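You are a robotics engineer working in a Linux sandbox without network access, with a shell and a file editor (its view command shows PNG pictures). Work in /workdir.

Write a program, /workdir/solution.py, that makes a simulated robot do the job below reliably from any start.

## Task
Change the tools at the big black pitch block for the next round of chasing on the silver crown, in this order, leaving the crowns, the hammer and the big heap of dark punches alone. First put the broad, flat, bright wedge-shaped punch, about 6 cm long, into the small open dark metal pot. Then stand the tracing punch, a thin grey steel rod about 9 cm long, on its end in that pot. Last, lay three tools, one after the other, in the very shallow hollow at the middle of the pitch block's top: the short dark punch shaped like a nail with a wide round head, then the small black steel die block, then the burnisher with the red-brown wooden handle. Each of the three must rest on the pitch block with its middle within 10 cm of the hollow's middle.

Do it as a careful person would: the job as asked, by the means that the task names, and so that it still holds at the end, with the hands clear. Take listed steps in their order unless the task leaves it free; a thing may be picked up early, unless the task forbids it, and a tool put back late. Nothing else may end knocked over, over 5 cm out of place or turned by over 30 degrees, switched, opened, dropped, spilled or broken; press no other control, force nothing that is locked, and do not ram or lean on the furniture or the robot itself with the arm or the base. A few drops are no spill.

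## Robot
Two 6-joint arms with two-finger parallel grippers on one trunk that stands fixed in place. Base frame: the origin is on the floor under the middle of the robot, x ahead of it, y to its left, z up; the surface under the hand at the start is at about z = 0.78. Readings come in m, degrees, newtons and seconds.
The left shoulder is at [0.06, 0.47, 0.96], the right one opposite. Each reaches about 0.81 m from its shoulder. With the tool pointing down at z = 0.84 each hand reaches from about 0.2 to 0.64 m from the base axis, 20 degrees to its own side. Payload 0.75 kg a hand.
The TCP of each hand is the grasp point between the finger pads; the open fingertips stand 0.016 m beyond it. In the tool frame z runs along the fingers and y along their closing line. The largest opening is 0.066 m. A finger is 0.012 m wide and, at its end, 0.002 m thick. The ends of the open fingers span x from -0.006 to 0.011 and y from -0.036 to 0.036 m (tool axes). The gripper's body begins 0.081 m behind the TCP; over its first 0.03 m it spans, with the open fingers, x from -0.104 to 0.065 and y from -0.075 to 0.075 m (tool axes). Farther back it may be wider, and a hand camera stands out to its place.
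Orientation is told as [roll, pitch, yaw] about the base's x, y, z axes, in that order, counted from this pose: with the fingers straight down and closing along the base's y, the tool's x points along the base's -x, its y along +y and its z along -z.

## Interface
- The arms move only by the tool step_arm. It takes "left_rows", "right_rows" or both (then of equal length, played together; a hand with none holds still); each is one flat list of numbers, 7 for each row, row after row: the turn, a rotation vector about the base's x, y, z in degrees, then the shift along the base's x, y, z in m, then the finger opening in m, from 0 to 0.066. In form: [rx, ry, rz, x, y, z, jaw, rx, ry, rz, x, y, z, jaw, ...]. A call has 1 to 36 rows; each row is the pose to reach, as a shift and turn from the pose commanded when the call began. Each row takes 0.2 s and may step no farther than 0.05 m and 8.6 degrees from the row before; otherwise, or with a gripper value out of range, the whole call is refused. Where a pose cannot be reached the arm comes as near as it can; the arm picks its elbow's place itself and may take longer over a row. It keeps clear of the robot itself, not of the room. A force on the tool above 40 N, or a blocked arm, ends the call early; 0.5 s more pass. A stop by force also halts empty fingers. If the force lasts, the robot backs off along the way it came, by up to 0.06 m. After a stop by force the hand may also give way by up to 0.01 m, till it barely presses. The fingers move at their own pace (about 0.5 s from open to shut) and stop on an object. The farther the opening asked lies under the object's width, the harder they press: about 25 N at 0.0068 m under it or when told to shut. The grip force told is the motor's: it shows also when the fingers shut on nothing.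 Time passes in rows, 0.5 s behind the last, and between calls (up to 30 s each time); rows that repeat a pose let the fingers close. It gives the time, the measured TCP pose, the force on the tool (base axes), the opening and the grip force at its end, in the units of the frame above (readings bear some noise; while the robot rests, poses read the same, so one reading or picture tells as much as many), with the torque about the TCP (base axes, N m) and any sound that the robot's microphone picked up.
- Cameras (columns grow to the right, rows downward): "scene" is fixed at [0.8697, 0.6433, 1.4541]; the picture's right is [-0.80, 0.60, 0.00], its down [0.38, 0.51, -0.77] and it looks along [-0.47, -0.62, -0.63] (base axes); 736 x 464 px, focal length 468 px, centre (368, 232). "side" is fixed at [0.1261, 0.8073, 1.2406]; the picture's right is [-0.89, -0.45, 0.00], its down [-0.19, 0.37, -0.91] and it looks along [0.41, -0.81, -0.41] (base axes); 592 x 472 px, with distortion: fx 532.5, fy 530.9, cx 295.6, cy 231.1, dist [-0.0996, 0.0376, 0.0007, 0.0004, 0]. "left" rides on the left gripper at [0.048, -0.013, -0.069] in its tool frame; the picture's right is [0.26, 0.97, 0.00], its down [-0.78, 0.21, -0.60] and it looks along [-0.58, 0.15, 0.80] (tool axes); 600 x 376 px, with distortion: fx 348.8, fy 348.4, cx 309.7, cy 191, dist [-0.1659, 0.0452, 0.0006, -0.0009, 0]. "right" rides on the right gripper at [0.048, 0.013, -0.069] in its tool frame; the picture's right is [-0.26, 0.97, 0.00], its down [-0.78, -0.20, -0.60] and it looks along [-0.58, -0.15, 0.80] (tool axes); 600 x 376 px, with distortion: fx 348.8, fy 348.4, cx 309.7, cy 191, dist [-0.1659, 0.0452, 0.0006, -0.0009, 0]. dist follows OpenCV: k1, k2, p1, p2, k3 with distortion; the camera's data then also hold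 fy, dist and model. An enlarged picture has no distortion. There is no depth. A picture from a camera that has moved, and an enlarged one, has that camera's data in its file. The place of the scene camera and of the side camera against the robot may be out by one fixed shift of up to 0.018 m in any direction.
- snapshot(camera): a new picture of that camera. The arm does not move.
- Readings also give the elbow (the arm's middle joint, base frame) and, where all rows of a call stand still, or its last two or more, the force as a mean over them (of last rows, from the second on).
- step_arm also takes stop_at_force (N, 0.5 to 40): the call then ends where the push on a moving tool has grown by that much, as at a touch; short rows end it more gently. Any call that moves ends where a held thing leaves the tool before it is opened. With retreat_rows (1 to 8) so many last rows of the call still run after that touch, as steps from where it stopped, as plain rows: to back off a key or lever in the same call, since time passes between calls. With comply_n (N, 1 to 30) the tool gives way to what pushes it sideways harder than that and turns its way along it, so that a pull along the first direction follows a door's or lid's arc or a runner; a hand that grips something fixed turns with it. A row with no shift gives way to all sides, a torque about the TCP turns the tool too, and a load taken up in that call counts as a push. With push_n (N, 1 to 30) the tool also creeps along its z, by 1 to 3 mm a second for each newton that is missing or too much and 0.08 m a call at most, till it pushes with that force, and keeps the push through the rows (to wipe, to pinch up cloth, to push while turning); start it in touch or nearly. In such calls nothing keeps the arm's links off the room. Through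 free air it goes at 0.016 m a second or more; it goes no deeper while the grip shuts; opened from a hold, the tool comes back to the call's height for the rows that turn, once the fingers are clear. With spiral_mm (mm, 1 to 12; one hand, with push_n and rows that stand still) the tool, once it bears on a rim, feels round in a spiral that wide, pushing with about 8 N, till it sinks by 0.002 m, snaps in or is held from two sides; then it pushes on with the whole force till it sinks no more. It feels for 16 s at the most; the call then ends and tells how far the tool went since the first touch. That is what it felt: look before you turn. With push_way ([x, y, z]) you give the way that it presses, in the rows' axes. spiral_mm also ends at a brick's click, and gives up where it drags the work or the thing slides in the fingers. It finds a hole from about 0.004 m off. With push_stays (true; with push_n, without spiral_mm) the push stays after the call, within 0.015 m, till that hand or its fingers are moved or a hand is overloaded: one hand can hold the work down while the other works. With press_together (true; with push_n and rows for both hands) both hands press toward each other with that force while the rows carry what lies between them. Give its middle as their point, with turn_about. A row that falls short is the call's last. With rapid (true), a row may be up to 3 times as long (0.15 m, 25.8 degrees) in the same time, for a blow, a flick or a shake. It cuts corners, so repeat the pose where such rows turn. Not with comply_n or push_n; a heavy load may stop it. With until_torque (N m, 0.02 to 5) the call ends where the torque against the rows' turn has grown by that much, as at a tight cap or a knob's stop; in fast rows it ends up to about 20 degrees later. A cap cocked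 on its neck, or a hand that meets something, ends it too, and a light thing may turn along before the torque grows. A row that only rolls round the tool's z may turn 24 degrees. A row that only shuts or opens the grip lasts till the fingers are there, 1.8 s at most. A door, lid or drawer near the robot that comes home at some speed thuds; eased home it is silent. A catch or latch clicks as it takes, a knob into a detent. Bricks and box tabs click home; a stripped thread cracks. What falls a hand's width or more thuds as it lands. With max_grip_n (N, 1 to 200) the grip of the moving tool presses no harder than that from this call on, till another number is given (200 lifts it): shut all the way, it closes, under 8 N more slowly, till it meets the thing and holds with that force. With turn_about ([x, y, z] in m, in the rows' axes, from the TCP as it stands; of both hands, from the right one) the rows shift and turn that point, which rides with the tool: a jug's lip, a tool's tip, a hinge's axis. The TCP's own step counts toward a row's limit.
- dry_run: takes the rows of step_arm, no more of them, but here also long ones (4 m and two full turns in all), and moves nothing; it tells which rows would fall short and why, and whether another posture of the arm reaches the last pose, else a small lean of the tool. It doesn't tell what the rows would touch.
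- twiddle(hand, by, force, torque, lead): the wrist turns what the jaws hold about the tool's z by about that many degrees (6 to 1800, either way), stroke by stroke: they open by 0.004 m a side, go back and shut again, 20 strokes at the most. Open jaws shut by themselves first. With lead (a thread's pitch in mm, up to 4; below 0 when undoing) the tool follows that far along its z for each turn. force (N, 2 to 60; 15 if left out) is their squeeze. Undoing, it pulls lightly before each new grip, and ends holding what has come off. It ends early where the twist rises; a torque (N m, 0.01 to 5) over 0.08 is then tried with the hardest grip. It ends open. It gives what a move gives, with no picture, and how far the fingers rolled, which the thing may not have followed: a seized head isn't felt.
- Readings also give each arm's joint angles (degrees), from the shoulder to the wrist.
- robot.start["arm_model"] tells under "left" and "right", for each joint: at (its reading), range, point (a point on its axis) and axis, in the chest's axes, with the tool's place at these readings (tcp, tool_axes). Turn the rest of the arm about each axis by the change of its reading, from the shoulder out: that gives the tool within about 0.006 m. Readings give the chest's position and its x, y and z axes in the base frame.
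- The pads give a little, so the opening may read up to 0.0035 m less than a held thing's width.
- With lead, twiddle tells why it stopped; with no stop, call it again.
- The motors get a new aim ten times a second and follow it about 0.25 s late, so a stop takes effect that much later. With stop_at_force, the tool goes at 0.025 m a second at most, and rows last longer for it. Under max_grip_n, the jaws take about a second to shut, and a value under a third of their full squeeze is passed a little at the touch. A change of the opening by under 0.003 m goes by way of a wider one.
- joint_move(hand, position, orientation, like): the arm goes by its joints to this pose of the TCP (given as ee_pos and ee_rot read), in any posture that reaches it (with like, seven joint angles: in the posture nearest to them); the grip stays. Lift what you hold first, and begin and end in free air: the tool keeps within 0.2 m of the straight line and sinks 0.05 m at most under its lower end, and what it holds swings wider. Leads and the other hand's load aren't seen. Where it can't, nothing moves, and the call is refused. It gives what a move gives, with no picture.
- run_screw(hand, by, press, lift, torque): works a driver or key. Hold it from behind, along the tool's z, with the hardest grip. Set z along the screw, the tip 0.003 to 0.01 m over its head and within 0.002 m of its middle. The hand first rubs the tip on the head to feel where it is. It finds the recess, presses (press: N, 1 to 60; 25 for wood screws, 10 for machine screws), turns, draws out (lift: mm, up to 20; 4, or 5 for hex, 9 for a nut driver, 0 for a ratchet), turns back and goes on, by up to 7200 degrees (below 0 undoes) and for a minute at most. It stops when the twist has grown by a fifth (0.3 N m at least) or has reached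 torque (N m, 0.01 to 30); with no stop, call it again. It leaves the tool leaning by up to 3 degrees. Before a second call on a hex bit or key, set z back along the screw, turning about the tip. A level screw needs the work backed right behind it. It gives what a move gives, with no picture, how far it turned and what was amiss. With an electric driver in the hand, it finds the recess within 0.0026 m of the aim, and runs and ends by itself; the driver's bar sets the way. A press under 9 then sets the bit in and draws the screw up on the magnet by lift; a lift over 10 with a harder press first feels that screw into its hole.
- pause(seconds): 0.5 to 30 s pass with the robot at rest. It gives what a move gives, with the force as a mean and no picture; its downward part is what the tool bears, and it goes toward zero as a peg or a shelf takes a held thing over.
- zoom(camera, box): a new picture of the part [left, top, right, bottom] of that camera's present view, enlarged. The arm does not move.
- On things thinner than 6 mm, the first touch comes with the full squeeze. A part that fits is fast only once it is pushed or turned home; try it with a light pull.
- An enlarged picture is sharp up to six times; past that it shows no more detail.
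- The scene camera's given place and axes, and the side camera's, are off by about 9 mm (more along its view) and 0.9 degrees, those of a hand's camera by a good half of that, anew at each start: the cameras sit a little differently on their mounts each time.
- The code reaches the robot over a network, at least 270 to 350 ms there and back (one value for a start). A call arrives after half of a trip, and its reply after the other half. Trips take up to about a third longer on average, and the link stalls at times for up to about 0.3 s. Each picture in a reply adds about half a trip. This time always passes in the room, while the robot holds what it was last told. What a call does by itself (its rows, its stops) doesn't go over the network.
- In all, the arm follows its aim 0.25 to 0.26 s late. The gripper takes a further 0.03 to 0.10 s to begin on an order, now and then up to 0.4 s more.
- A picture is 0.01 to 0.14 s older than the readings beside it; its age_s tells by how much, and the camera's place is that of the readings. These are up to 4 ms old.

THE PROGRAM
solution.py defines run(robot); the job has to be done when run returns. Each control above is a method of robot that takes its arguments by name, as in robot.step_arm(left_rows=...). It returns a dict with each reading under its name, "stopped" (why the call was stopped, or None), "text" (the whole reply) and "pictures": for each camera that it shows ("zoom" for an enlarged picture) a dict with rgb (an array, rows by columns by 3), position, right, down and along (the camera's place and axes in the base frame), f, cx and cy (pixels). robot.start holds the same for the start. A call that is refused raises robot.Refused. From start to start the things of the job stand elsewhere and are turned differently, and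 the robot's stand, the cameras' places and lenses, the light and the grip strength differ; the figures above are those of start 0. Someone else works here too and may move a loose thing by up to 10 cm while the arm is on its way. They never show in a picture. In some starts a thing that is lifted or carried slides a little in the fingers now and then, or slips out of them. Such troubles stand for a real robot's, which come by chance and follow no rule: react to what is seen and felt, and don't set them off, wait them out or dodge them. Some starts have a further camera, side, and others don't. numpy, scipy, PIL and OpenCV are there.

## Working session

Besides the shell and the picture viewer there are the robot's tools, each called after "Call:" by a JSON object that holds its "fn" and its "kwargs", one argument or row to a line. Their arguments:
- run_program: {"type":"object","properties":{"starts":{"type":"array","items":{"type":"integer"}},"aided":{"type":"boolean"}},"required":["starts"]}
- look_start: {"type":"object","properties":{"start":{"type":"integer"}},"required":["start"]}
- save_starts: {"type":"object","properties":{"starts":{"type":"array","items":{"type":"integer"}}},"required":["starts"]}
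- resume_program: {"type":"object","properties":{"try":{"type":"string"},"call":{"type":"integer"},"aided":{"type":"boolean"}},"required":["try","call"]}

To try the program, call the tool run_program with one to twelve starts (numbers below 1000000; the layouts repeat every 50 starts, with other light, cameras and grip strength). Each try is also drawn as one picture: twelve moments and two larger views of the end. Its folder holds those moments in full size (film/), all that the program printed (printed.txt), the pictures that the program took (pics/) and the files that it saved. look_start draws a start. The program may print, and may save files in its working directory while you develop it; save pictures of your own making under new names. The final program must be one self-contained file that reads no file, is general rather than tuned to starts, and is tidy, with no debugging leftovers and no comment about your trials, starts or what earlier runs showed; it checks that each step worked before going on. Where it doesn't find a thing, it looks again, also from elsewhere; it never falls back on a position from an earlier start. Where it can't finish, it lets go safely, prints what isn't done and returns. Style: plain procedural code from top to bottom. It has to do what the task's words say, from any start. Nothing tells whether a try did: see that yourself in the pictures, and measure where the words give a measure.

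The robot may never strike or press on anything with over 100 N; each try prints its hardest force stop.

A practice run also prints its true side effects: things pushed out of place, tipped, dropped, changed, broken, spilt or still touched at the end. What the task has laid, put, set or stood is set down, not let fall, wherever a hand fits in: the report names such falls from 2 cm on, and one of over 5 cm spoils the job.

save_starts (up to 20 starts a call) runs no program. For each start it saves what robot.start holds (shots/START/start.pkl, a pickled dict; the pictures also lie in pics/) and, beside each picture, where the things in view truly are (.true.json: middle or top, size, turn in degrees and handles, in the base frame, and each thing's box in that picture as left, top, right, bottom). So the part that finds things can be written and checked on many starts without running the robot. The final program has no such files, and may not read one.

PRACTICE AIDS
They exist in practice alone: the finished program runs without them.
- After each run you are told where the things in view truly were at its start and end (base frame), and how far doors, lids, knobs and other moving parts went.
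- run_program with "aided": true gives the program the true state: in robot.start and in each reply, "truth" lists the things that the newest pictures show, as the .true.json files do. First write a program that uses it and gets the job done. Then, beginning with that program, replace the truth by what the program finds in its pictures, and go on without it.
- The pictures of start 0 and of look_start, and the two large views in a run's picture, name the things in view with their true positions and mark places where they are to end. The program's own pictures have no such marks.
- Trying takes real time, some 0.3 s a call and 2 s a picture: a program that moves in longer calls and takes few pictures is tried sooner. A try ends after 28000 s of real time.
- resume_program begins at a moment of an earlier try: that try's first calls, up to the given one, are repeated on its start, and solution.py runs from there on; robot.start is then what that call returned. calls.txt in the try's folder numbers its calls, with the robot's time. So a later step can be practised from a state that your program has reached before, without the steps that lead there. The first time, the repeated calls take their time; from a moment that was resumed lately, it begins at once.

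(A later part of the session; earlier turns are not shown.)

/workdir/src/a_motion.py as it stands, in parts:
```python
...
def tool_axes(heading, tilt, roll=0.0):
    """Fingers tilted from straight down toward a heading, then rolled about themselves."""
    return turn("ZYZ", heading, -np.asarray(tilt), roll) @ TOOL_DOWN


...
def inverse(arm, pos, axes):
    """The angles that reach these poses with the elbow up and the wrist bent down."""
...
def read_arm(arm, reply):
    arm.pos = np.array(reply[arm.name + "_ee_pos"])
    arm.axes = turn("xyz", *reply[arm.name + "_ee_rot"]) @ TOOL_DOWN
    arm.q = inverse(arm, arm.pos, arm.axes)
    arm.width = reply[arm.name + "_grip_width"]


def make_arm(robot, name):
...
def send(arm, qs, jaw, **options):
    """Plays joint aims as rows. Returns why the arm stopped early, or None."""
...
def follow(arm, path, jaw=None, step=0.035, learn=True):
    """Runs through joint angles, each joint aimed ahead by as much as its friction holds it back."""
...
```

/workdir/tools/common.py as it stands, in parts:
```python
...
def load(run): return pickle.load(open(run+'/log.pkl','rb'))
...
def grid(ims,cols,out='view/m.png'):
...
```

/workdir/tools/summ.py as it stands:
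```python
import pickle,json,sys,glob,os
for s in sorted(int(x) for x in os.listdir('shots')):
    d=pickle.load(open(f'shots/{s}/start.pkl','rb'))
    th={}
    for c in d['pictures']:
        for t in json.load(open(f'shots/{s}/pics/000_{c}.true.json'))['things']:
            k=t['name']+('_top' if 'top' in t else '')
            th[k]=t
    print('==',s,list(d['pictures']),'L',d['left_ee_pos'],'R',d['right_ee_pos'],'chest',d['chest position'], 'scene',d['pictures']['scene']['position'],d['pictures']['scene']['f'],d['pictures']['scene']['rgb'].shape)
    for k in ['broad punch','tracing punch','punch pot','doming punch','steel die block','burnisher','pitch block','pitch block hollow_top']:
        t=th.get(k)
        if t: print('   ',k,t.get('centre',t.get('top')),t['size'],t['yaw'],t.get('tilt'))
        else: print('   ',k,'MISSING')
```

```bash
cd /workdir; cat src/b_vision.py; cat exp/e2.py; cat tools/common.py
```

```text
def make_view(pic):
    """A picture with its camera."""
    return SimpleNamespace(rgb=pic["rgb"].astype(np.float32), pos=np.array(pic["position"]),
                           axes=np.array([pic["right"], pic["down"], pic["along"]]).T,
                           matrix=np.array([[pic["f"], 0, pic["cx"] - 0.5], [0, pic.get("fy", pic["f"]), pic["cy"] - 0.5], [0, 0, 1]]),
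                           dist=np.array(pic.get("dist", np.zeros(5)), float), clear=np.ones(pic["rgb"].shape[:2], np.float32))


def project(view, points):
    """Pixels of points; those behind or far beside the camera land outside the picture."""
    local = (points - view.pos) @ view.axes
    flat = np.clip(local[..., :2] / np.maximum(local[..., 2:], 1e-6), -3, 3)
    r2 = np.minimum((flat ** 2).sum(-1, keepdims=True), 2.0)
    return flat * (1 + view.dist[0] * r2 + view.dist[1] * r2 ** 2) * np.diag(view.matrix)[:2] + view.matrix[:2, 2]


def rays(view, pixels):
    flat = cv2.undistortPoints(np.reshape(pixels, (-1, 1, 2)).astype(float), view.matrix, view.dist * [1, 1, 0, 0, 0])[:, 0]
    return np.c_[flat, np.ones(len(flat))] @ view.axes.T


def onto(view, points, z):
    """Where the camera's lines of sight through these points meet a level plane."""
    return view.pos[:2] + (points[..., :2] - view.pos[:2]) * (z - view.pos[2]) / (points[..., 2:] - view.pos[2])


def plan_of(view, centre, half, z, cell):
    """The picture redrawn on a level plane as seen from above: rows run along y, columns along x."""
    steps = np.arange(-half, half, cell)
    x, y = np.meshgrid(centre[0] + steps, centre[1] + steps)
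    pixels = project(view, np.stack([x, y, np.full_like(x, z)], -1)).astype(np.float32)
    return SimpleNamespace(view=view, corner=np.array([x[0, 0], y[0, 0]]), cell=cell, z=z,
                           rgb=cv2.remap(view.rgb, pixels, None, cv2.INTER_LINEAR),
                           clear=cv2.remap(view.clear, pixels, None, cv2.INTER_LINEAR) > 0.99)


def disc(radius):
    size = 2 * max(int(round(radius)), 1) + 1
    return cv2.getStructuringElement(cv2.MORPH_ELLIPSE, (size, size))


def cue(rgb, kind):
    """How much each pixel looks like a tool: dark on the bench, yellower than the pitch, or red."""
    red, green, blue = np.moveaxis(np.log(rgb + 8), -1, 0)
    if kind == "dark":
        return -np.sqrt(rgb.mean(-1) / 255)
    return (red + green) / 2 - blue if kind == "yellow" else red - green


def loft(sections, corners, droop=0.0):
    """A tool's surface as rings of points, from (place along it, half width, half height) in mm; its tip is at +x."""
    ring = np.array([(a * y, b * z) for y, z in corners for a in (-1, 1) for b in (-1, 1)])
    rings = np.array([np.c_[np.full(len(ring), x), ring * (w, h)] for x, w, h in sections]) / 1000
    return rings @ turn("y", droop).T


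ROUND = [(1, 0.2), (0.85, 0.57), (0.57, 0.85), (0.2, 1)]
SQUARE = [(1, 0.65), (0.75, 1)]
SHAPES = {
    "broad punch": loft([(-31, 6, 2.5), (-29, 9.5, 4.5), (-27, 7.5, 3), (-3, 6.8, 3), (12, 8.6, 2), (31, 9.3, 0.7)], SQUARE, 2),
    "tracing punch": loft([(-40, 3, 2.5), (-38, 5.3, 4.5), (-35, 4, 3), (15, 3.9, 3), (40, 3, 1)], SQUARE, 2),
    "nail punch": loft([(-14.5, 2, 2), (-12.8, 5.5, 5.5), (-10.5, 7.6, 7.6), (-7.5, 3.5, 3.5), (5, 3.5, 3.5), (14.5, 1.7, 1.7)], ROUND, 12),
    "die block": loft([(-11.5, 8.3, 6.8), (-10.3, 9.5, 8), (10.3, 9.5, 8), (11.5, 8.3, 6.8)], SQUARE),
    "burnisher": loft([(-78.5, 5, 5), (-73, 10, 10), (-45, 10, 10), (9, 7, 7)], ROUND, 3),
}


def draw(plan, rings, pose):
    """The tool's silhouette in a plan, for pose = (x, y, z, yaw)."""
    c, s = np.cos(np.radians(pose[3])), np.sin(np.radians(pose[3]))
    points = rings @ np.array([[c, s, 0], [-s, c, 0], [0, 0, 1]]) + pose[:3]
    fine = ((onto(plan.view, points, plan.z) - plan.corner) / plan.cell * 2 + 0.5) * 16
    canvas = np.zeros(np.multiply(plan.clear.shape, 2), np.uint8)
    for pair in np.concatenate([fine[:-1], fine[1:]], 1).astype(np.int32):
        cv2.fillConvexPoly(canvas, cv2.convexHull(pair), 255, cv2.LINE_8, 4)
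    return cv2.resize(canvas, plan.clear.shape[::-1], interpolation=cv2.INTER_AREA).astype(np.float32) / 255


def likeness(a, b):
    a, b = a - a.mean(), b - b.mean()
    return float(a @ b / (np.sqrt((a @ a) * (b @ b)) + 1e-9))


def fit_shape(view, name, kind, spot, z):
    """Fits a tool's silhouette near a spot. Returns its likeness (0 to 1), pose and the share of it in sight."""
    rings = SHAPES[name]
    middle = (rings[..., 0].max() + rings[..., 0].min()) / 2
    length = np.ptp(rings[..., 0])
    plan = plan_of(view, spot, length * 0.62 + 0.022, z, max(length / 130, 0.0004))
    image = cue(plan.rgb, kind)

    def judge(pose, near=None):
        shape = draw(plan, rings, pose)
        if near is None:
            near = (cv2.dilate(shape, disc(0.005 / plan.cell)) > 0.5) & plan.clear
        return likeness(shape[near], image[near]) if near.sum() > 20 else 0.0

    def refine(pose, rounds):
        for _ in range(rounds):
            near = (cv2.dilate(draw(plan, rings, pose), disc(0.005 / plan.cell)) > 0.5) & plan.clear
            sight = (pose[:3] - view.pos) * 0.03
            steps = np.array([[0.0015, 0, 0, 0], [0, 0.0015, 0, 0], [*sight, 0], [0, 0, 0, 0.2 / length]])
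            drift = lambda p: (max(abs(p[2] - z) - 0.012, 0) / 0.03) ** 2
            pose = minimize(lambda p: drift(p) - judge(p, near), pose, method="Nelder-Mead",
                            options=dict(initial_simplex=np.r_[[pose], pose + steps], maxfev=110, xatol=1e-2, fatol=2e-4)).x
        return pose

    tries = [np.array([spot[0] - middle * np.cos(np.radians(a)), spot[1] - middle * np.sin(np.radians(a)), z, a]) for a in range(0, 360, 6)]
    pose = max(tries, key=judge)
    other = pose + [2 * middle * np.cos(np.radians(pose[3])), 2 * middle * np.sin(np.radians(pose[3])), 0, 90 if name == "die block" else 180]
    pose = refine(max([refine(pose, 1), refine(other, 1)], key=judge), 1)
    shape = draw(plan, rings, pose)
    return judge(pose), pose, shape[plan.clear].sum() / max(shape.sum(), 1)


def fit_pot(view, spot, z):
    """Fits the inner edge of the pot's rim near a spot. Returns the share of it that was found, and its middle."""
    angles = np.radians(np.arange(0, 360, 4))
    spokes = np.c_[np.cos(angles), np.sin(angles), 0 * angles]
    light = cv2.GaussianBlur(np.log(view.rgb.mean(-1) + 10), (0, 0), 0.6)
    middle = np.array([*spot[:2], z])
    for reach in (0.007, 0.004, 0.003):
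        radii = POT_RADIUS + np.arange(-reach, reach, 0.0002)
        points = middle + spokes[:, None] * radii[:, None]
        pixels = project(view, points).astype(np.float32)
        rise = ndimage.gaussian_filter1d(cv2.remap(light, pixels, None, cv2.INTER_LINEAR), 1.5, axis=1, order=1, mode="nearest")
        first = np.argmax((rise > 0.55 * rise.max(1, keepdims=True)) & (rise >= np.roll(rise, -1, 1)), 1)
        seen = (cv2.remap(view.clear, pixels, None, cv2.INTER_LINEAR).min(1) > 0.99) & (rise.max(1) > 0.012)
        if seen.sum() < 15:
            return 0.0, middle
        edge = points[np.arange(len(angles)), first][seen]
        misses = lambda m: np.linalg.norm(onto(view, edge, m[2]) - m[:2], axis=1) - POT_RADIUS
        middle = least_squares(lambda m: np.r_[misses(m), (m[2] - z) * 0.02], middle, loss="cauchy", f_scale=0.0004).x
    return np.sum(np.abs(misses(middle)) < 0.0009) / len(angles), middle


POT_RADIUS = 0.031


def fingertip_rays(view, tool):
    """The fingers' mask and, in tool axes, the lines of sight to the two fingertips' nearer corners."""
    grey = view.rgb.mean(-1)
    rows, cols = np.indices(grey.shape)
    sight = (rays(view, np.stack([cols, rows], -1)) @ tool).reshape(grey.shape + (3,))
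    labels, _ = ndimage.label(grey < 0.55 * np.percentile(grey, 85))
    mask, tips = np.zeros(grey.shape, bool), []
    for side in (-1, 1):
        finger = labels == np.bincount(labels[-100:, :100].ravel() if side < 0 else labels[-100:, -100:].ravel())[1:].argmax() + 1
        lead = np.where(finger, (sight[..., 0] - 0.5 * side * sight[..., 1]) / sight[..., 2], -9)
        tips.append(sight[np.unravel_index(lead.argmax(), lead.shape)])
        mask |= finger
    return mask, np.array(tips)
import pickle
def run(robot):
    np.set_printoptions(precision=2,suppress=True,linewidth=200)
    L,Rr=make_arm(robot,'left'),make_arm(robot,'right')
    r=robot.joint_move(hand='left',position=robot.start['left_ee_pos'],orientation=robot.start['left_ee_rot'])
    print(r['text'].split('\n')[:4])
    log=[]
    def goj(arm,p,R,jaw=None):
        q=inverse(arm,np.array(p),R)
        s=np.linspace(0,1,25)[1:,None]
        path=arm.q+s*(q-arm.q)
        follow(arm,path,jaw)
        return q
    goj(Rr,[0.35,-0.42,1.05],tool_axes(0,0))
    for base,R in (([0.42,0.38,0.95],tool_axes(-20,20)),([0.53,0.03,0.97],tool_axes(-55,38))):
        q=goj(L,base,R)
        for k in [1,2,3,4,3,2,1,0,-1,-2,-3,-4,-3,-2,-1,0,1,2,3,4,-4,4,-4]:
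            a=q+k*np.array([1,1,1,1,1,1.])*0.9
            send(L,np.array([(a+L.sent_q)/2,a,a]),0.066)
            log.append((k,L.sent_q-L.q,L.q.copy()))
        print('base',q)
        for k,l,qq in log[-23:]: print(k,l)
    # touch
    R=tool_axes(-20,30)
    goj(L,[0.38,0.50,0.87],R)
    for z in np.arange(0.82,0.775,-0.004):
        follow(L,line(L,np.array([0.38,0.50,z]),R),learn=z>0.805,jaw=0.03)
        print('touch %.3f'%z,(L.pos-[0.38,0.5,z])*1000,L.reply['left_ft_force'],L.reply['left_wrist_torque'],L.sent_q-L.q)
    goj(L,[0.38,0.50,0.87],R)
    sc=robot.start['pictures']['scene']
    out=[]
    for R in (tool_axes(-60,0),tool_axes(30,0),tool_axes(-15,0)):
        goj(L,[0.45,0.25,0.97],R,0.02)
        d=L.pos+[0,0,.08]-sc['position'];u=np.array([d@sc['right'],d@sc['down']])/(d@sc['along'])*sc['f']+[sc['cx'],sc['cy']]
        z=robot.zoom(camera='scene',box=[int(u[0]-130),int(max(u[1]-82,0)),int(u[0]+130),int(u[1]+82)])
        out.append((z['pictures']['zoom'],L.pos,L.axes))
    pickle.dump(out,open('grip.pkl','wb'))
import pickle,glob,sys,types,json
import numpy as np, cv2
np.set_printoptions(precision=3,suppress=True,linewidth=200)
def load(run): return pickle.load(open(run+'/log.pkl','rb'))
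def truth(D): return {t['name']:t for t in D['start']['truth'] if 'centre' in t}
def grid(ims,cols,out='view/m.png'):
    h=max(i.shape[0] for i in ims);w=max(i.shape[1] for i in ims)
    t=[]
    for i in ims:
        if i.ndim==2:i=np.dstack([i]*3)
        c=np.zeros((h,w,3),np.uint8);c[:i.shape[0],:i.shape[1]]=np.clip(i,0,255);t.append(c)
    while len(t)%cols:t.append(t[0]*0)
    cv2.imwrite(out,np.vstack([np.hstack(t[i:i+cols]) for i in range(0,len(t),cols)])[...,::-1])
```

View /workdir/start0/pics/000_scene.png

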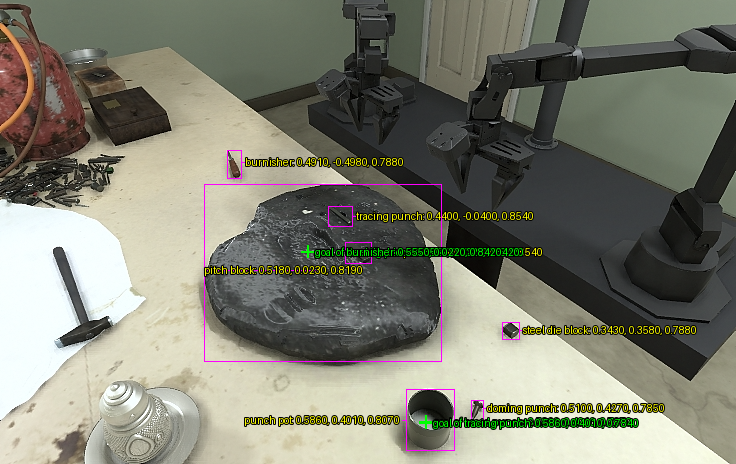

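```bash
cd /workdir; cat exp/e1.py; cat tools/an7.py; cat tools/an9.py; cat tools/an10.py; cat tools/an12.py; python tools/summ.py | head -60
```

```text
import pickle
def run(robot):
    T={t['name']:t for t in robot.start['truth'] if 'centre' in t}
    log=[]
    L,Rr=make_arm(robot,'left'),make_arm(robot,'right')
    def rec(arm,p,R,q0,kind):
        log.append(dict(kind='move',sub=kind,h=arm.name,p=np.array(p),R=R,q0=q0,q=arm.q.copy(),qs=arm.sent_q.copy(),qt=inverse(arm,np.array(p),R),r={k:v for k,v in arm.reply.items() if k not in('pictures','truth')}))
    def goj(arm,p,R,jaw=None):
        q=inverse(arm,np.array(p),R)
        if joint_margin(q)<0: print('skip',np.round(q)); return False
        q0=arm.q.copy()
        s=np.linspace(0,1,25)[1:,None]
        path=arm.q+s*(q-arm.q)
        if np.abs(q-arm.q).max()>40: path[:,1]+=8*np.sin(np.pi*s[:,0])
        st=follow(arm,path,jaw); rec(arm,p,R,q0,'j')
        if st: print(st)
        return True
    def gol(arm,p,R):
        q0=arm.q.copy()
        st=follow(arm,line(arm,np.array(p),R)); rec(arm,p,R,q0,'l')
        if st: print(st)
    def snap(arm,tag):
        r=robot.snapshot(camera=arm.name)
        log.append(dict(kind='snap',tag=tag,h=arm.name,pic=r['pictures'][arm.name],q=arm.q.copy(),qs=arm.sent_q.copy(),pos=arm.pos,axes=arm.axes,width=arm.width))
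    def view(arm,target,R,dist,tag):
        look=R@np.array([-0.40,0.12,0.9]); look/=np.linalg.norm(look)
        p=np.array(target)-look*dist-R@np.array([0.048,-0.013,-0.069])
        if goj(arm,p,R): snap(arm,tag)
    goj(Rr,[0.35,-0.42,1.05],tool_axes(0,0))
    b=np.array(T['broad punch']['centre']);t=np.array(T['tracing punch']['centre'])
    view(L,(b+t)/2,tool_axes(-50,10),0.32,'both')
    view(L,(b+t)/2,tool_axes(-50,35,150),0.30,'both')
    view(L,b,tool_axes(-90,15),0.2,'broad')
    view(L,b,tool_axes(-90,40),0.2,'broad')
    view(L,t,tool_axes(-90,40),0.2,'rod')
    view(L,t,tool_axes(-70,20),0.22,'rod')
    pot=np.array(T['punch pot']['centre']);dm=np.array(T['doming punch']['centre']);die=np.array(T['steel die block']['centre'])
    mid=(pot+dm+die)/3
    for hd,tl,ro,d in [(0,0,0,.38),(0,0,-60,.36),(0,0,60,.36),(-20,20,-90,.36),(-20,20,110,.36),(-35,35,180,.36),(-35,50,180,.30)]:
        view(L,mid,tool_axes(hd,tl,ro),d,'mid')
    for hd,tl,ro,d in [(-35,50,180,.26),(-35,50,180,.20),(-35,45,180,.17)]:
        view(L,pot+[0,0,.028],tool_axes(hd,tl,ro),d,'pot')
    for o in (dm,die):
        for hd,tl,ro,d in [(0,30,0,.24),(-10,30,150,.22),(60,10,0,.2)]:
            view(L,o,tool_axes(hd,tl,ro),d,'small')
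    for base,R in (([0.42,0.38,0.93],tool_axes(-20,20)),([0.53,0.03,0.95],tool_axes(-45,38))):
        base=np.array(base)
        goj(L,base+[0,0,.03],R)
        for d in [(0,0,0),(0,0,-5),(0,0,-10),(0,0,-15),(0,0,-10),(0,0,0),(5,0,0),(10,0,0),(5,0,0),(5,5,0),(5,0,0),(5,0,-20),(5,0,20),(2,0,20),(2,3,20),(2,3,17)]:
            gol(L,base+np.array(d)/1000,R)
    goj(L,[0.35,0.42,1.05],tool_axes(0,0))
    bu=np.array(T['burnisher']['centre'])
    for hd,tl,ro,d in [(0,0,0,.35),(0,20,90,.3),(10,30,-150,.25),(0,20,0,.22)]:
        view(Rr,bu,tool_axes(hd,tl,ro),d,'burn')
    view(Rr,(b+t)/2,tool_axes(45,20),0.33,'both')
    pickle.dump(dict(log=log,start={k:v for k,v in robot.start.items() if k!='text'}),open('log.pkl','wb'))
import sys;sys.path.insert(0,'tools')
from common import *
exec(open('src/a_motion.py').read());exec(open('src/b_vision.py').read())
import time
out=[]
N={'broad punch':('broad punch','yellow'),'tracing punch':('tracing punch','yellow'),'doming punch':('nail punch','dark'),'steel die block':('die block','dark'),'burnisher':('burnisher','red')}
for run in sorted(glob.glob('runs/004_start*')):
    D=load(run);T=truth(D);sn=[l for l in D['log'] if l['kind']=='snap']
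    for h in('left','right'):
        S=[l for l in sn if l['h']==h]
        v=make_view(S[0]['pic']);v.rgb=np.max([l['pic']['rgb'] for l in S if l['tag'] in('mid','burn','small')],0).astype(np.float32)
        mask,tips=fingertip_rays(v,S[0]['axes'])
        cam=(v.pos-S[0]['pos'])@S[0]['axes']
        t=tips/tips[:,2:]; depth=S[0]['width']/(t[1,1]-t[0,1]); mid=t.mean(0)*depth
        print(run,h,'cam',cam*1000,'corner',(cam+mid)*1000,'dx',((t[1,0]-t[0,0])*depth*1000).round(2))
        clear=1-cv2.dilate(mask.astype(np.uint8),disc(4)).astype(np.float32)
        for l in S: l['clear']=clear; l['tipmid']=mid
    pickle.dump(D,open(run+'/log2.pkl','wb'))
import sys;sys.path.insert(0,'tools')
from common import *
exec(open('src/a_motion.py').read());exec(open('src/b_vision.py').read())
import time
N={'broad punch':('broad punch','yellow'),'tracing punch':('tracing punch','yellow'),'doming punch':('nail punch','dark'),'steel die block':('die block','dark'),'burnisher':('burnisher','red'),'punch pot':('pot','')}
def blobs(view,name,kind,centre,half,z):
    rings=SHAPES[name];plan=plan_of(view,centre,half,z,0.001)
    im=cv2.GaussianBlur(cue(plan.rgb,kind),(0,0),1.0)
    im[~plan.clear]=im[plan.clear].max() if plan.clear.any() else 0
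    top=cv2.morphologyEx(im,cv2.MORPH_TOPHAT,disc(20))
    lab,n=ndimage.label(top>{'dark':.2,'yellow':.085,'red':.2}[kind])
    res=[]
    for i in range(1,n+1):
        yx=np.argwhere(lab==i)
        if 120<len(yx)<3500: res.append(plan.corner+yx.mean(0)[::-1]*plan.cell)
    return res
obs=[];ims=[]
for run in sorted(glob.glob('runs/004_start*')):
    D=pickle.load(open(run+'/log2.pkl','rb'));T=truth(D);sn=[l for l in D['log'] if l['kind']=='snap']
    for k,l in enumerate(sn):
        v=make_view(l['pic']);v.clear=l['clear']
        v.pos=l['pos']+l['axes']@(np.array([.0075,0,.016])-l['tipmid'])
        for n,(name,kind) in N.items():
            c=np.array(T[n]['centre'])
            if n=='punch pot': c[2]=.835
            u=project(v,c)
            if not(20<u[0]<580 and 10<u[1]<360) or v.clear[int(u[1]),int(u[0])]<1 or np.linalg.norm(c-v.pos)>.45: continue
            t0=time.time()
            if name=='pot':
                best=max([fit_pot(v,c+[dx,dy,0],.835) for dx in(-.012,0,.012) for dy in(-.012,0,.012)],key=lambda r:r[0]); sc,pose,seen=best[0],np.r_[best[1],0],1
            else:
                r=[fit_shape(v,name,kind,b,c[2]) for b in blobs(v,name,kind,c,.08,c[2]) if np.linalg.norm(b-c[:2])<.06]
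                if not r: print(run,k,l['tag'],name,'none');continue
                sc,pose,seen=max(r,key=lambda r:r[0])
            obs.append(dict(run=run,k=k,h=l['h'],name=name,sc=sc,seen=seen,pose=pose,true=c,yaw=T[n]['yaw'],campos=v.pos,q=l['q'],qs=l['qs'],pos=l['pos'],axes=l['axes'],tag=l['tag'],t=time.time()-t0))
pickle.dump(obs,open('obs.pkl','wb'))
for name in [x[0] for x in N.values()]:
    O=[o for o in obs if o['name']==name]
    print(name,len(O),'score pct',np.percentile([o['sc'] for o in O],[0,10,50,90]),'t',np.mean([o['t'] for o in O]))
    O=[o for o in O if o['sc']>.6 and o['seen']>.95]
    e=np.array([o['pose'][:3]-o['true'] for o in O])*1000
    print('   err mean',e.mean(0),'sd',e.std(0),'yawerr',np.percentile([abs((o['pose'][3]-o['yaw']+180)%360-180) for o in O],[50,80,90,100]))
    rr=np.array([np.linalg.norm(o['pose'][:3]-o['campos'])/np.linalg.norm(o['true']-o['campos']) for o in O]); print('   range ratio',rr.mean(),rr.std())
import sys;sys.path.insert(0,'tools')
from common import *
exec(open('src/a_motion.py').read())
obs=[o for o in pickle.load(open('obs.pkl','rb')) if o['sc']>.7 and o['seen']>.97 and o['h']=='left']
arm=SimpleNamespace(shoulder=np.array([.06,.47,.96]),links=np.array([.3059,.3,.1998]))
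def grav(q):
    p,A=forward(arm,q); up=turn('ZY',q[:,0],-q[:,1]);fo=turn('ZY',q[:,0],q[:,2]-q[:,1])
    rad=turn('z',q[:,0])[...,0];lat=turn('z',q[:,0])[...,1]
    h=A[...,2]
    a=np.cos(np.radians(q[:,1]));b=np.cos(np.radians(q[:,2]-q[:,1]));c=(h*rad).sum(1)
    ax4=fo[...,0];ax5=(fo@turn('x',q[:,3]))[...,1]
    t4=(np.cross(h,-UP)*ax4).sum(1);t5=(np.cross(h,-UP)*ax5).sum(1);t6=(np.cross(-A[...,0],-UP)*h).sum(1)
    return a,b,c,t4,t5,t6
def fit(O,mode,show=False):
    q=np.array([o['q'] for o in O]);qs=np.array([o['qs'] for o in O]);pos=np.array([o['pos'] for o in O]);ax=np.array([o['axes'] for o in O])
    cam=np.einsum('nij,ni->nj',ax,np.array([o['campos'] for o in O])-pos)
    loc=np.einsum('nij,ni->nj',ax,np.array([o['pose'][:3]-o['campos'] for o in O])); loc/=np.linalg.norm(loc,axis=1)[:,None]
    tr=np.array([o['true'] for o in O]);runs=sorted(set(o['run'] for o in O));ri=np.array([runs.index(o['run']) for o in O])
    a,b,c,t4,t5,t6=grav(q);n=len(runs)
    lead=qs-q; d=np.sign(lead-np.c_[0*a,1.3*a+.3,-.5+0*a,0*a,-.2+0*a,0*a])
    def model(x):
        P=x[:n*12].reshape(n,12)[ri];g=x[n*12:]
        dq=P[:,:6]*('j' in mode)
        if 'g' in mode: dq=dq+np.c_[0*a,g[0]*(a+.6*b+.2*c),g[1]*(b+.35*c),g[2]*t4,g[3]*t5,g[4]*t6]
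        if 'b' in mode: dq=dq+d*g[5:11]
        p,A=forward(arm,q+dq)
        C=p+np.einsum('nij,nj->ni',A,cam+P[:,6:9]*('c' in mode)/1000)
        A=A@Rotation.from_rotvec(P[:,9:12]*('r' in mode),degrees=True).as_matrix()
        w=np.einsum('nij,nj->ni',A,loc);v=tr-C
        return (v-w*(v*w).sum(1)[:,None])*1000,p-pos
    f=lambda x:np.r_[model(x)[0].ravel(),(x[:n*12].reshape(n,12)/np.r_[[2]*6,[1.5]*3,[.6 if 'j' in mode else 3]*3]).ravel(),x[n*12:]/5]
    s=least_squares(f,np.zeros(n*12+11),loss='soft_l1',f_scale=1.5)
    r=np.linalg.norm(model(s.x)[0],axis=1)
    print(mode,'med %.1f p90 %.1f'%(np.median(r),np.percentile(r,90)),'global',s.x[n*12:].round(2))
    if show:
        print(s.x[:n*12].reshape(n,12).round(1)); print('tcp err sd',(model(s.x)[1]*1000).std(0),(model(s.x)[1]*1000).mean(0))
        for i,run in enumerate(runs): print(run,np.median(r[ri==i]).round(1),(model(s.x)[1][ri==i]*1000).mean(0).round(1),(model(s.x)[1][ri==i]*1000).std(0).round(1))
for m in ['','r','rc','j','jrc','jrcg']: fit(obs,m)
fit(obs,'jrcgb',True)
import sys;sys.path.insert(0,'tools')
from common import *
from pnp import corners
exec(open('src/a_motion.py').read());exec(open('src/b_vision.py').read())
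# scene views corrected with true boxes, then carved
views=[]
for s in range(20):
  d=pickle.load(open(f'shots/{s}/start.pkl','rb'))
  for cam in('scene','side'):
    v=make_view(d['pictures'][cam]);th=json.load(open(f'shots/{s}/pics/000_{cam}.true.json'))['things']
    hol=[t for t in json.load(open(f'shots/{s}/pics/000_scene.true.json'))['things'] if t['name']=='pitch block hollow']
    if not hol: continue
    hol=np.array(hol[0]['top'])
    H,W=v.clear.shape
    O=[(np.array(t['centre']),(np.array(t['box'][:2])+t['box'][2:])/2-.5) for t in th if 'box' in t and t['name'] in('broad punch','tracing punch','doming punch','steel die block','burnisher','punch pot','scale tare button') and t['box'][3]<H-2 and t['box'][2]<W-2 and min(t['box'])>2]
    if len(O)<5: continue
    p0,A0=v.pos.copy(),v.axes.copy()
    def f(x):
        v.pos=p0+x[:3];v.axes=Rotation.from_rotvec(x[3:]).as_matrix()@A0
        return np.r_[np.concatenate([project(v,P)-u for P,u in O]),x[:3]/.01,x[3:]/.015]
    r=least_squares(f,np.zeros(6),loss='soft_l1',f_scale=.5);f(r.x)
    v.pos=v.pos-[hol[0],hol[1],0];views.append(v)
print(len(views))
ims=[];R={}
for z in(.785,.80,.815,.83,.84,.85,.857):
    vote=0;n=0
    for v in views:
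        p=plan_of(v,(0,0),.33,z,.002);g=p.rgb.mean(-1)
        vote=vote+((g>.62*np.percentile(v.rgb.mean(-1),90))&p.clear)
    m=(vote<=1).astype(np.uint8);m=cv2.morphologyEx(m,cv2.MORPH_CLOSE,disc(5))
    lab,_=ndimage.label(m);m=lab==lab[165,165]
    rs=np.arange(0,.32,.001);R[z]=[rs[np.argmin(np.r_[ndimage.map_coordinates(m*1.,[165+rs*np.sin(a)/.002,165+rs*np.cos(a)/.002],order=1)[:-1]>.5,False])] for a in np.radians(np.arange(0,360,10))]
    print(z,(np.array(R[z])*1000).round().astype(int).tolist(), (np.argwhere(m).mean(0)[::-1]-165)*2)
    ims.append(np.clip(vote*25,0,255))
v=max(views,key=lambda v:-v.axes[2,2]);ims.append(plan_of(v,(0,0),.33,.845,.002).rgb)
grid(ims,4,'view/m2.png')
== 0 ['scene', 'right', 'left', 'side'] L [0.3435, 0.239, 1.0218] R [0.3498, -0.055, 1.0192] chest [0.0, 0.0001, 0.96] scene [0.8697 0.6433 1.4541] 467.6 (464, 736, 3)
    broad punch [0.48, 0.08, 0.854] [0.062, 0.02, 0.009] -90.0 2
    tracing punch [0.44, -0.04, 0.854] [0.08, 0.011, 0.009] -90.0 2
    punch pot [0.586, 0.401, 0.807] [0.066, 0.066, 0.055] 0.0 0
    doming punch [0.51, 0.427, 0.785] [0.029, 0.015, 0.015] 22.0 12
    steel die block [0.343, 0.358, 0.788] [0.023, 0.019, 0.016] -91.0 0
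    burnisher [0.491, -0.498, 0.788] [0.157, 0.02, 0.02] -105.0 3
    pitch block [0.518, 0.023, 0.819] [0.521, 0.473, 0.079] 90.0 0
    pitch block hollow_top [0.555, 0.022, 0.842] [0.14, 0.06] 90.0 None
== 1 ['scene', 'right', 'left', 'side'] L [0.358, 0.3032, 1.1243] R [0.353, -0.0306, 1.0191] chest [-0.0003, -0.0001, 0.9598] scene [ 1.1942 -0.1621  1.5135] 556.8 (464, 736, 3)
    broad punch [0.48, 0.08, 0.854] [0.062, 0.02, 0.009] -90.0 2
    tracing punch [0.44, -0.04, 0.854] [0.08, 0.011, 0.009] -90.0 2
    punch pot [0.633, 0.37, 0.807] [0.066, 0.066, 0.055] -151.0 0
    doming punch [0.45, 0.31, 0.785] [0.029, 0.015, 0.015] -28.0 12
    steel die block [0.395, 0.421, 0.788] [0.023, 0.019, 0.016] 27.0 0
    burnisher [0.487, -0.424, 0.788] [0.157, 0.02, 0.02] 178.0 3
    pitch block [0.518, 0.023, 0.819] [0.521, 0.473, 0.079] 90.0 0
    pitch block hollow_top [0.555, 0.022, 0.842] [0.14, 0.06] 90.0 None
== 2 ['scene', 'right', 'left', 'side'] L [0.378, 0.247, 1.0211] R [0.2827, -0.0647, 1.0571] chest [0.0002, 0.0001, 0.9601] scene [0.7947 0.6157 1.526 ] 417.2 (464, 736, 3)
    broad punch [0.48, 0.03, 0.854] [0.062, 0.02, 0.009] -90.0 2
    tracing punch [0.44, -0.09, 0.854] [0.08, 0.011, 0.009] -90.0 2
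    punch pot [0.752, 0.311, 0.807] [0.066, 0.066, 0.055] 152.0 0
    doming punch [0.428, 0.357, 0.785] [0.029, 0.015, 0.015] -106.0 12
    steel die block [0.353, 0.272, 0.788] [0.023, 0.019, 0.016] 26.0 0
    burnisher [0.488, -0.557, 0.788] [0.157, 0.02, 0.02] -123.0 3
    pitch block [0.518, -0.027, 0.819] [0.521, 0.473, 0.079] 90.0 0
    pitch block hollow_top [0.555, -0.028, 0.842] [0.14, 0.06] 90.0 None
== 3 ['scene', 'right', 'left', 'side'] L [0.3495, 0.2816, 1.0612] R [0.3455, -0.0753, 1.0202] chest [-0.0, -0.0002, 0.9598] scene [1.048  0.5806 1.947 ] 637.4 (464, 736, 3)
    broad punch [0.48, 0.03, 0.854] [0.062, 0.02, 0.009] -90.0 2
    tracing punch [0.44, -0.09, 0.854] [0.08, 0.011, 0.009] -90.0 2
    punch pot [0.684, 0.313, 0.807] [0.066, 0.066, 0.055] -24.0 0
    doming punch [0.54, 0.295, 0.785] [0.029, 0.015, 0.015] 1.0 12
    steel die block [0.393, 0.368, 0.788] [0.023, 0.019, 0.016] 154.0 0
    burnisher [0.668, -0.369, 0.788] [0.157, 0.02, 0.02] -19.0 3
    pitch block [0.518, -0.027, 0.819] [0.521, 0.473, 0.079] 90.0 0
    pitch block hollow_top [0.555, -0.028, 0.842] [0.14, 0.06] 90.0 None
== 4 ['scene', 'right', 'left', 'side'] L [0.3719, 0.1914, 1.0208] R [0.3402, -0.0966, 1.0194] chest [-0.0, 0.0001, 0.96] scene [ 1.2648 -0.1109  1.5092] 556.8 (464, 736, 3)
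    broad punch [0.48, 0.03, 0.854] [0.062, 0.02, 0.009] -90.0 2
    tracing punch [0.44, -0.09, 0.854] [0.08, 0.011, 0.009] -90.0 2
    punch pot [0.701, 0.291, 0.807] [0.066, 0.066, 0.055] 27.0 0
    doming punch [0.506, 0.283, 0.785] [0.029, 0.015, 0.015] -100.0 12
    steel die block [0.364, 0.267, 0.788] [0.023, 0.019, 0.016] 19.0 0
    burnisher [0.498, -0.54, 0.788] [0.157, 0.02, 0.02] -143.0 3
    pitch block [0.518, -0.027, 0.819] [0.521, 0.473, 0.079] 90.0 0
    pitch block hollow_top [0.555, -0.028, 0.842] [0.14, 0.06] 90.0 None
== 5 ['scene', 'right', 'left', 'side'] L [0.3725, 0.3234, 1.1117] R [0.3889, -0.6236, 1.0034] chest [0.0, -0.0, 0.9599] scene [1.3608 0.649  1.6184] 637.4 (464, 736, 3)
    broad punch [0.43, 0.08, 0.854] [0.062, 0.02, 0.009] -90.0 2
    tracing punch [0.39, -0.04, 0.854] [0.08, 0.011, 0.009] -90.0 2
    punch pot [0.565, 0.444, 0.807] [0.066, 0.066, 0.055] -139.0 0
    doming punch [0.495, 0.351, 0.785] [0.029, 0.015, 0.015] 133.0 12
    steel die block [0.306, 0.397, 0.788] [0.023, 0.019, 0.016] -13.0 0
    burnisher [0.474, -0.504, 0.788] [0.157, 0.02, 0.02] -149.0 3
    pitch block MISSING
    pitch block hollow_top [0.505, 0.022, 0.842] [0.14, 0.06] 90.0 None
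== 6 ['scene', 'right', 'left', 'side'] L [0.3107, 0.1712, 1.0802] R [0.3509, -0.0465, 1.0196] chest [0.0001, -0.0, 0.9601] scene [1.2556 0.2193 1.4898] 571.0 (464, 736, 3)
    broad punch [0.48, 0.03, 0.854] [0.062, 0.02, 0.009] -90.0 2
    tracing punch [0.44, -0.09, 0.854] [0.08, 0.011, 0.009] -90.0 2
    punch pot [0.665, 0.351, 0.807] [0.066, 0.066, 0.055] -88.0 0
    doming punch [0.477, 0.324, 0.785] [0.029, 0.015, 0.015] 153.0 12
    steel die block [0.35, 0.272, 0.788] [0.023, 0.019, 0.016] -120.0 0
```

```bash
cd /workdir; cat > tools/v1.py <<'E'
import sys;sys.path.insert(0,'tools')
from common import *
D=load('runs/004_start%s'%sys.argv[1]);sn=[l for l in D['log'] if l['kind']=='snap']
print([(i,l['tag']) for i,l in enumerate(sn)])
grid([sn[int(i)]['pic']['rgb'] for i in sys.argv[2:]],3)
E
python tools/v1.py 0 0 1 3 4 6 11 14 17 23
```

```text
[(0, 'both'), (1, 'both'), (2, 'broad'), (3, 'broad'), (4, 'rod'), (5, 'rod'), (6, 'mid'), (7, 'mid'), (8, 'mid'), (9, 'mid'), (10, 'mid'), (11, 'mid'), (12, 'mid'), (13, 'pot'), (14, 'pot'), (15, 'pot'), (16, 'small'), (17, 'small'), (18, 'small'), (19, 'small'), (20, 'small'), (21, 'burn'), (22, 'burn'), (23, 'burn'), (24, 'burn'), (25, 'both')]
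```

View /workdir/view/m.png

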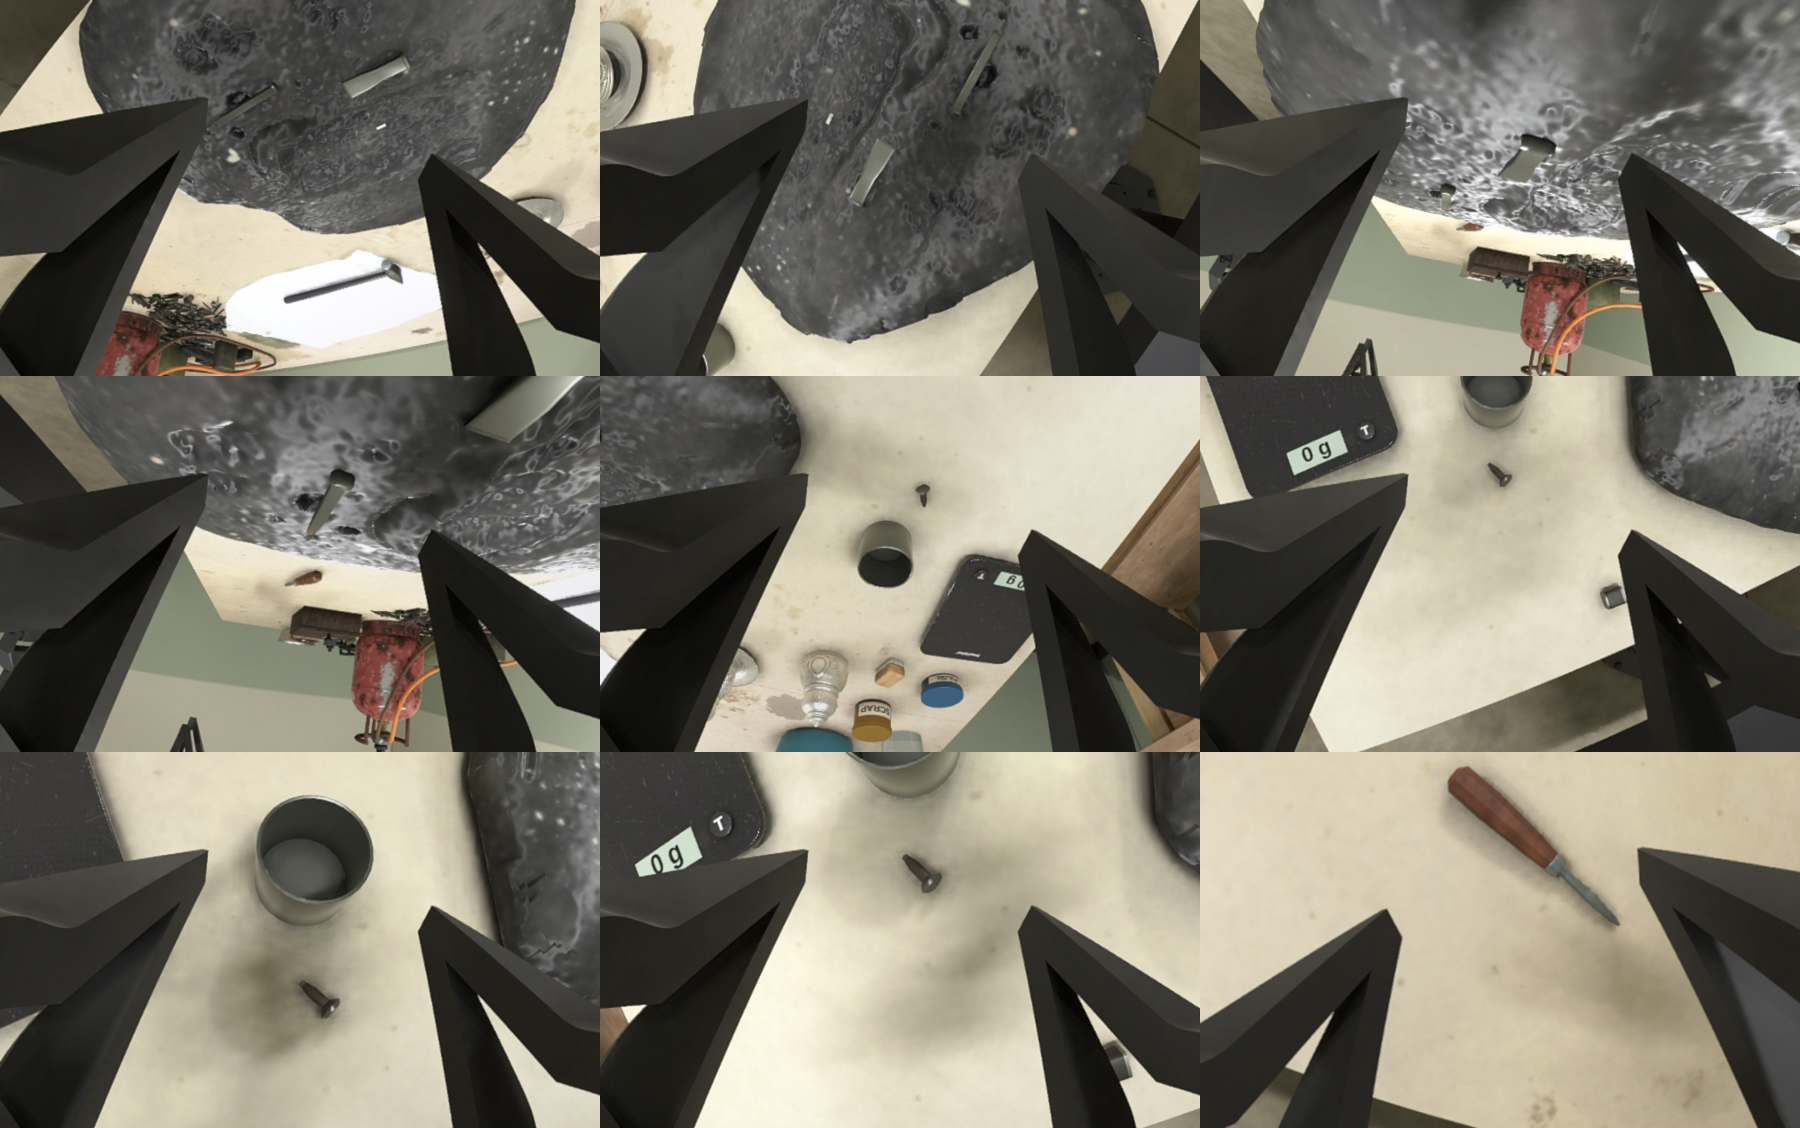

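```bash
cd /workdir; cat > exp/e2.py <<'E'
import pickle
def run(robot):
    np.set_printoptions(precision=2,suppress=True,linewidth=200)
    L,Rr=make_arm(robot,'left'),make_arm(robot,'right')
    for a in (L,Rr):
        r=robot.joint_move(hand=a.name,position=robot.start[a.name+'_ee_pos'],orientation=robot.start[a.name+'_ee_rot'])
        read_arm(a,r)
    log=[]
    def goj(arm,p,R,jaw=None):
        q=inverse(arm,np.array(p),R)
        s=np.linspace(0,1,25)[1:,None]
        path=arm.q+s*(q-arm.q)
        follow(arm,path,jaw,learn=False)
        return q
    def test(A,base,R):
        q=goj(A,base,R)
        for k in [2,3,3.3,0,-1,-1.3,-1.6,2,2.3]:
            a=q+k*np.array([1,1,1,1,1,1.])+[0,.7,-.3,0,0,0]
            q0=A.q.copy()
            send(A,np.linspace(A.sent_q,a,5)[[1,2,3,4,4]],0.066)
            log.append((A.name,k,A.sent_q.copy(),q0,A.q.copy()))
    test(Rr,[0.5,-0.42,0.95],tool_axes(0,20))
    goj(Rr,[0.35,-0.42,1.05],tool_axes(0,0))
    for base,R in (([0.36,0.38,0.93],tool_axes(-20,10)),([0.53,0.03,0.97],tool_axes(-55,38)),([0.46,0.1,0.96],tool_axes(-90,42)),([0.62,0.38,1.0],tool_axes(-30,45,150))):
        test(L,base,R)
    pickle.dump(log,open('fric.pkl','wb'))
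E
cat src/a_motion.py exp/e2.py > solution.py
```

```text
(no output)
```

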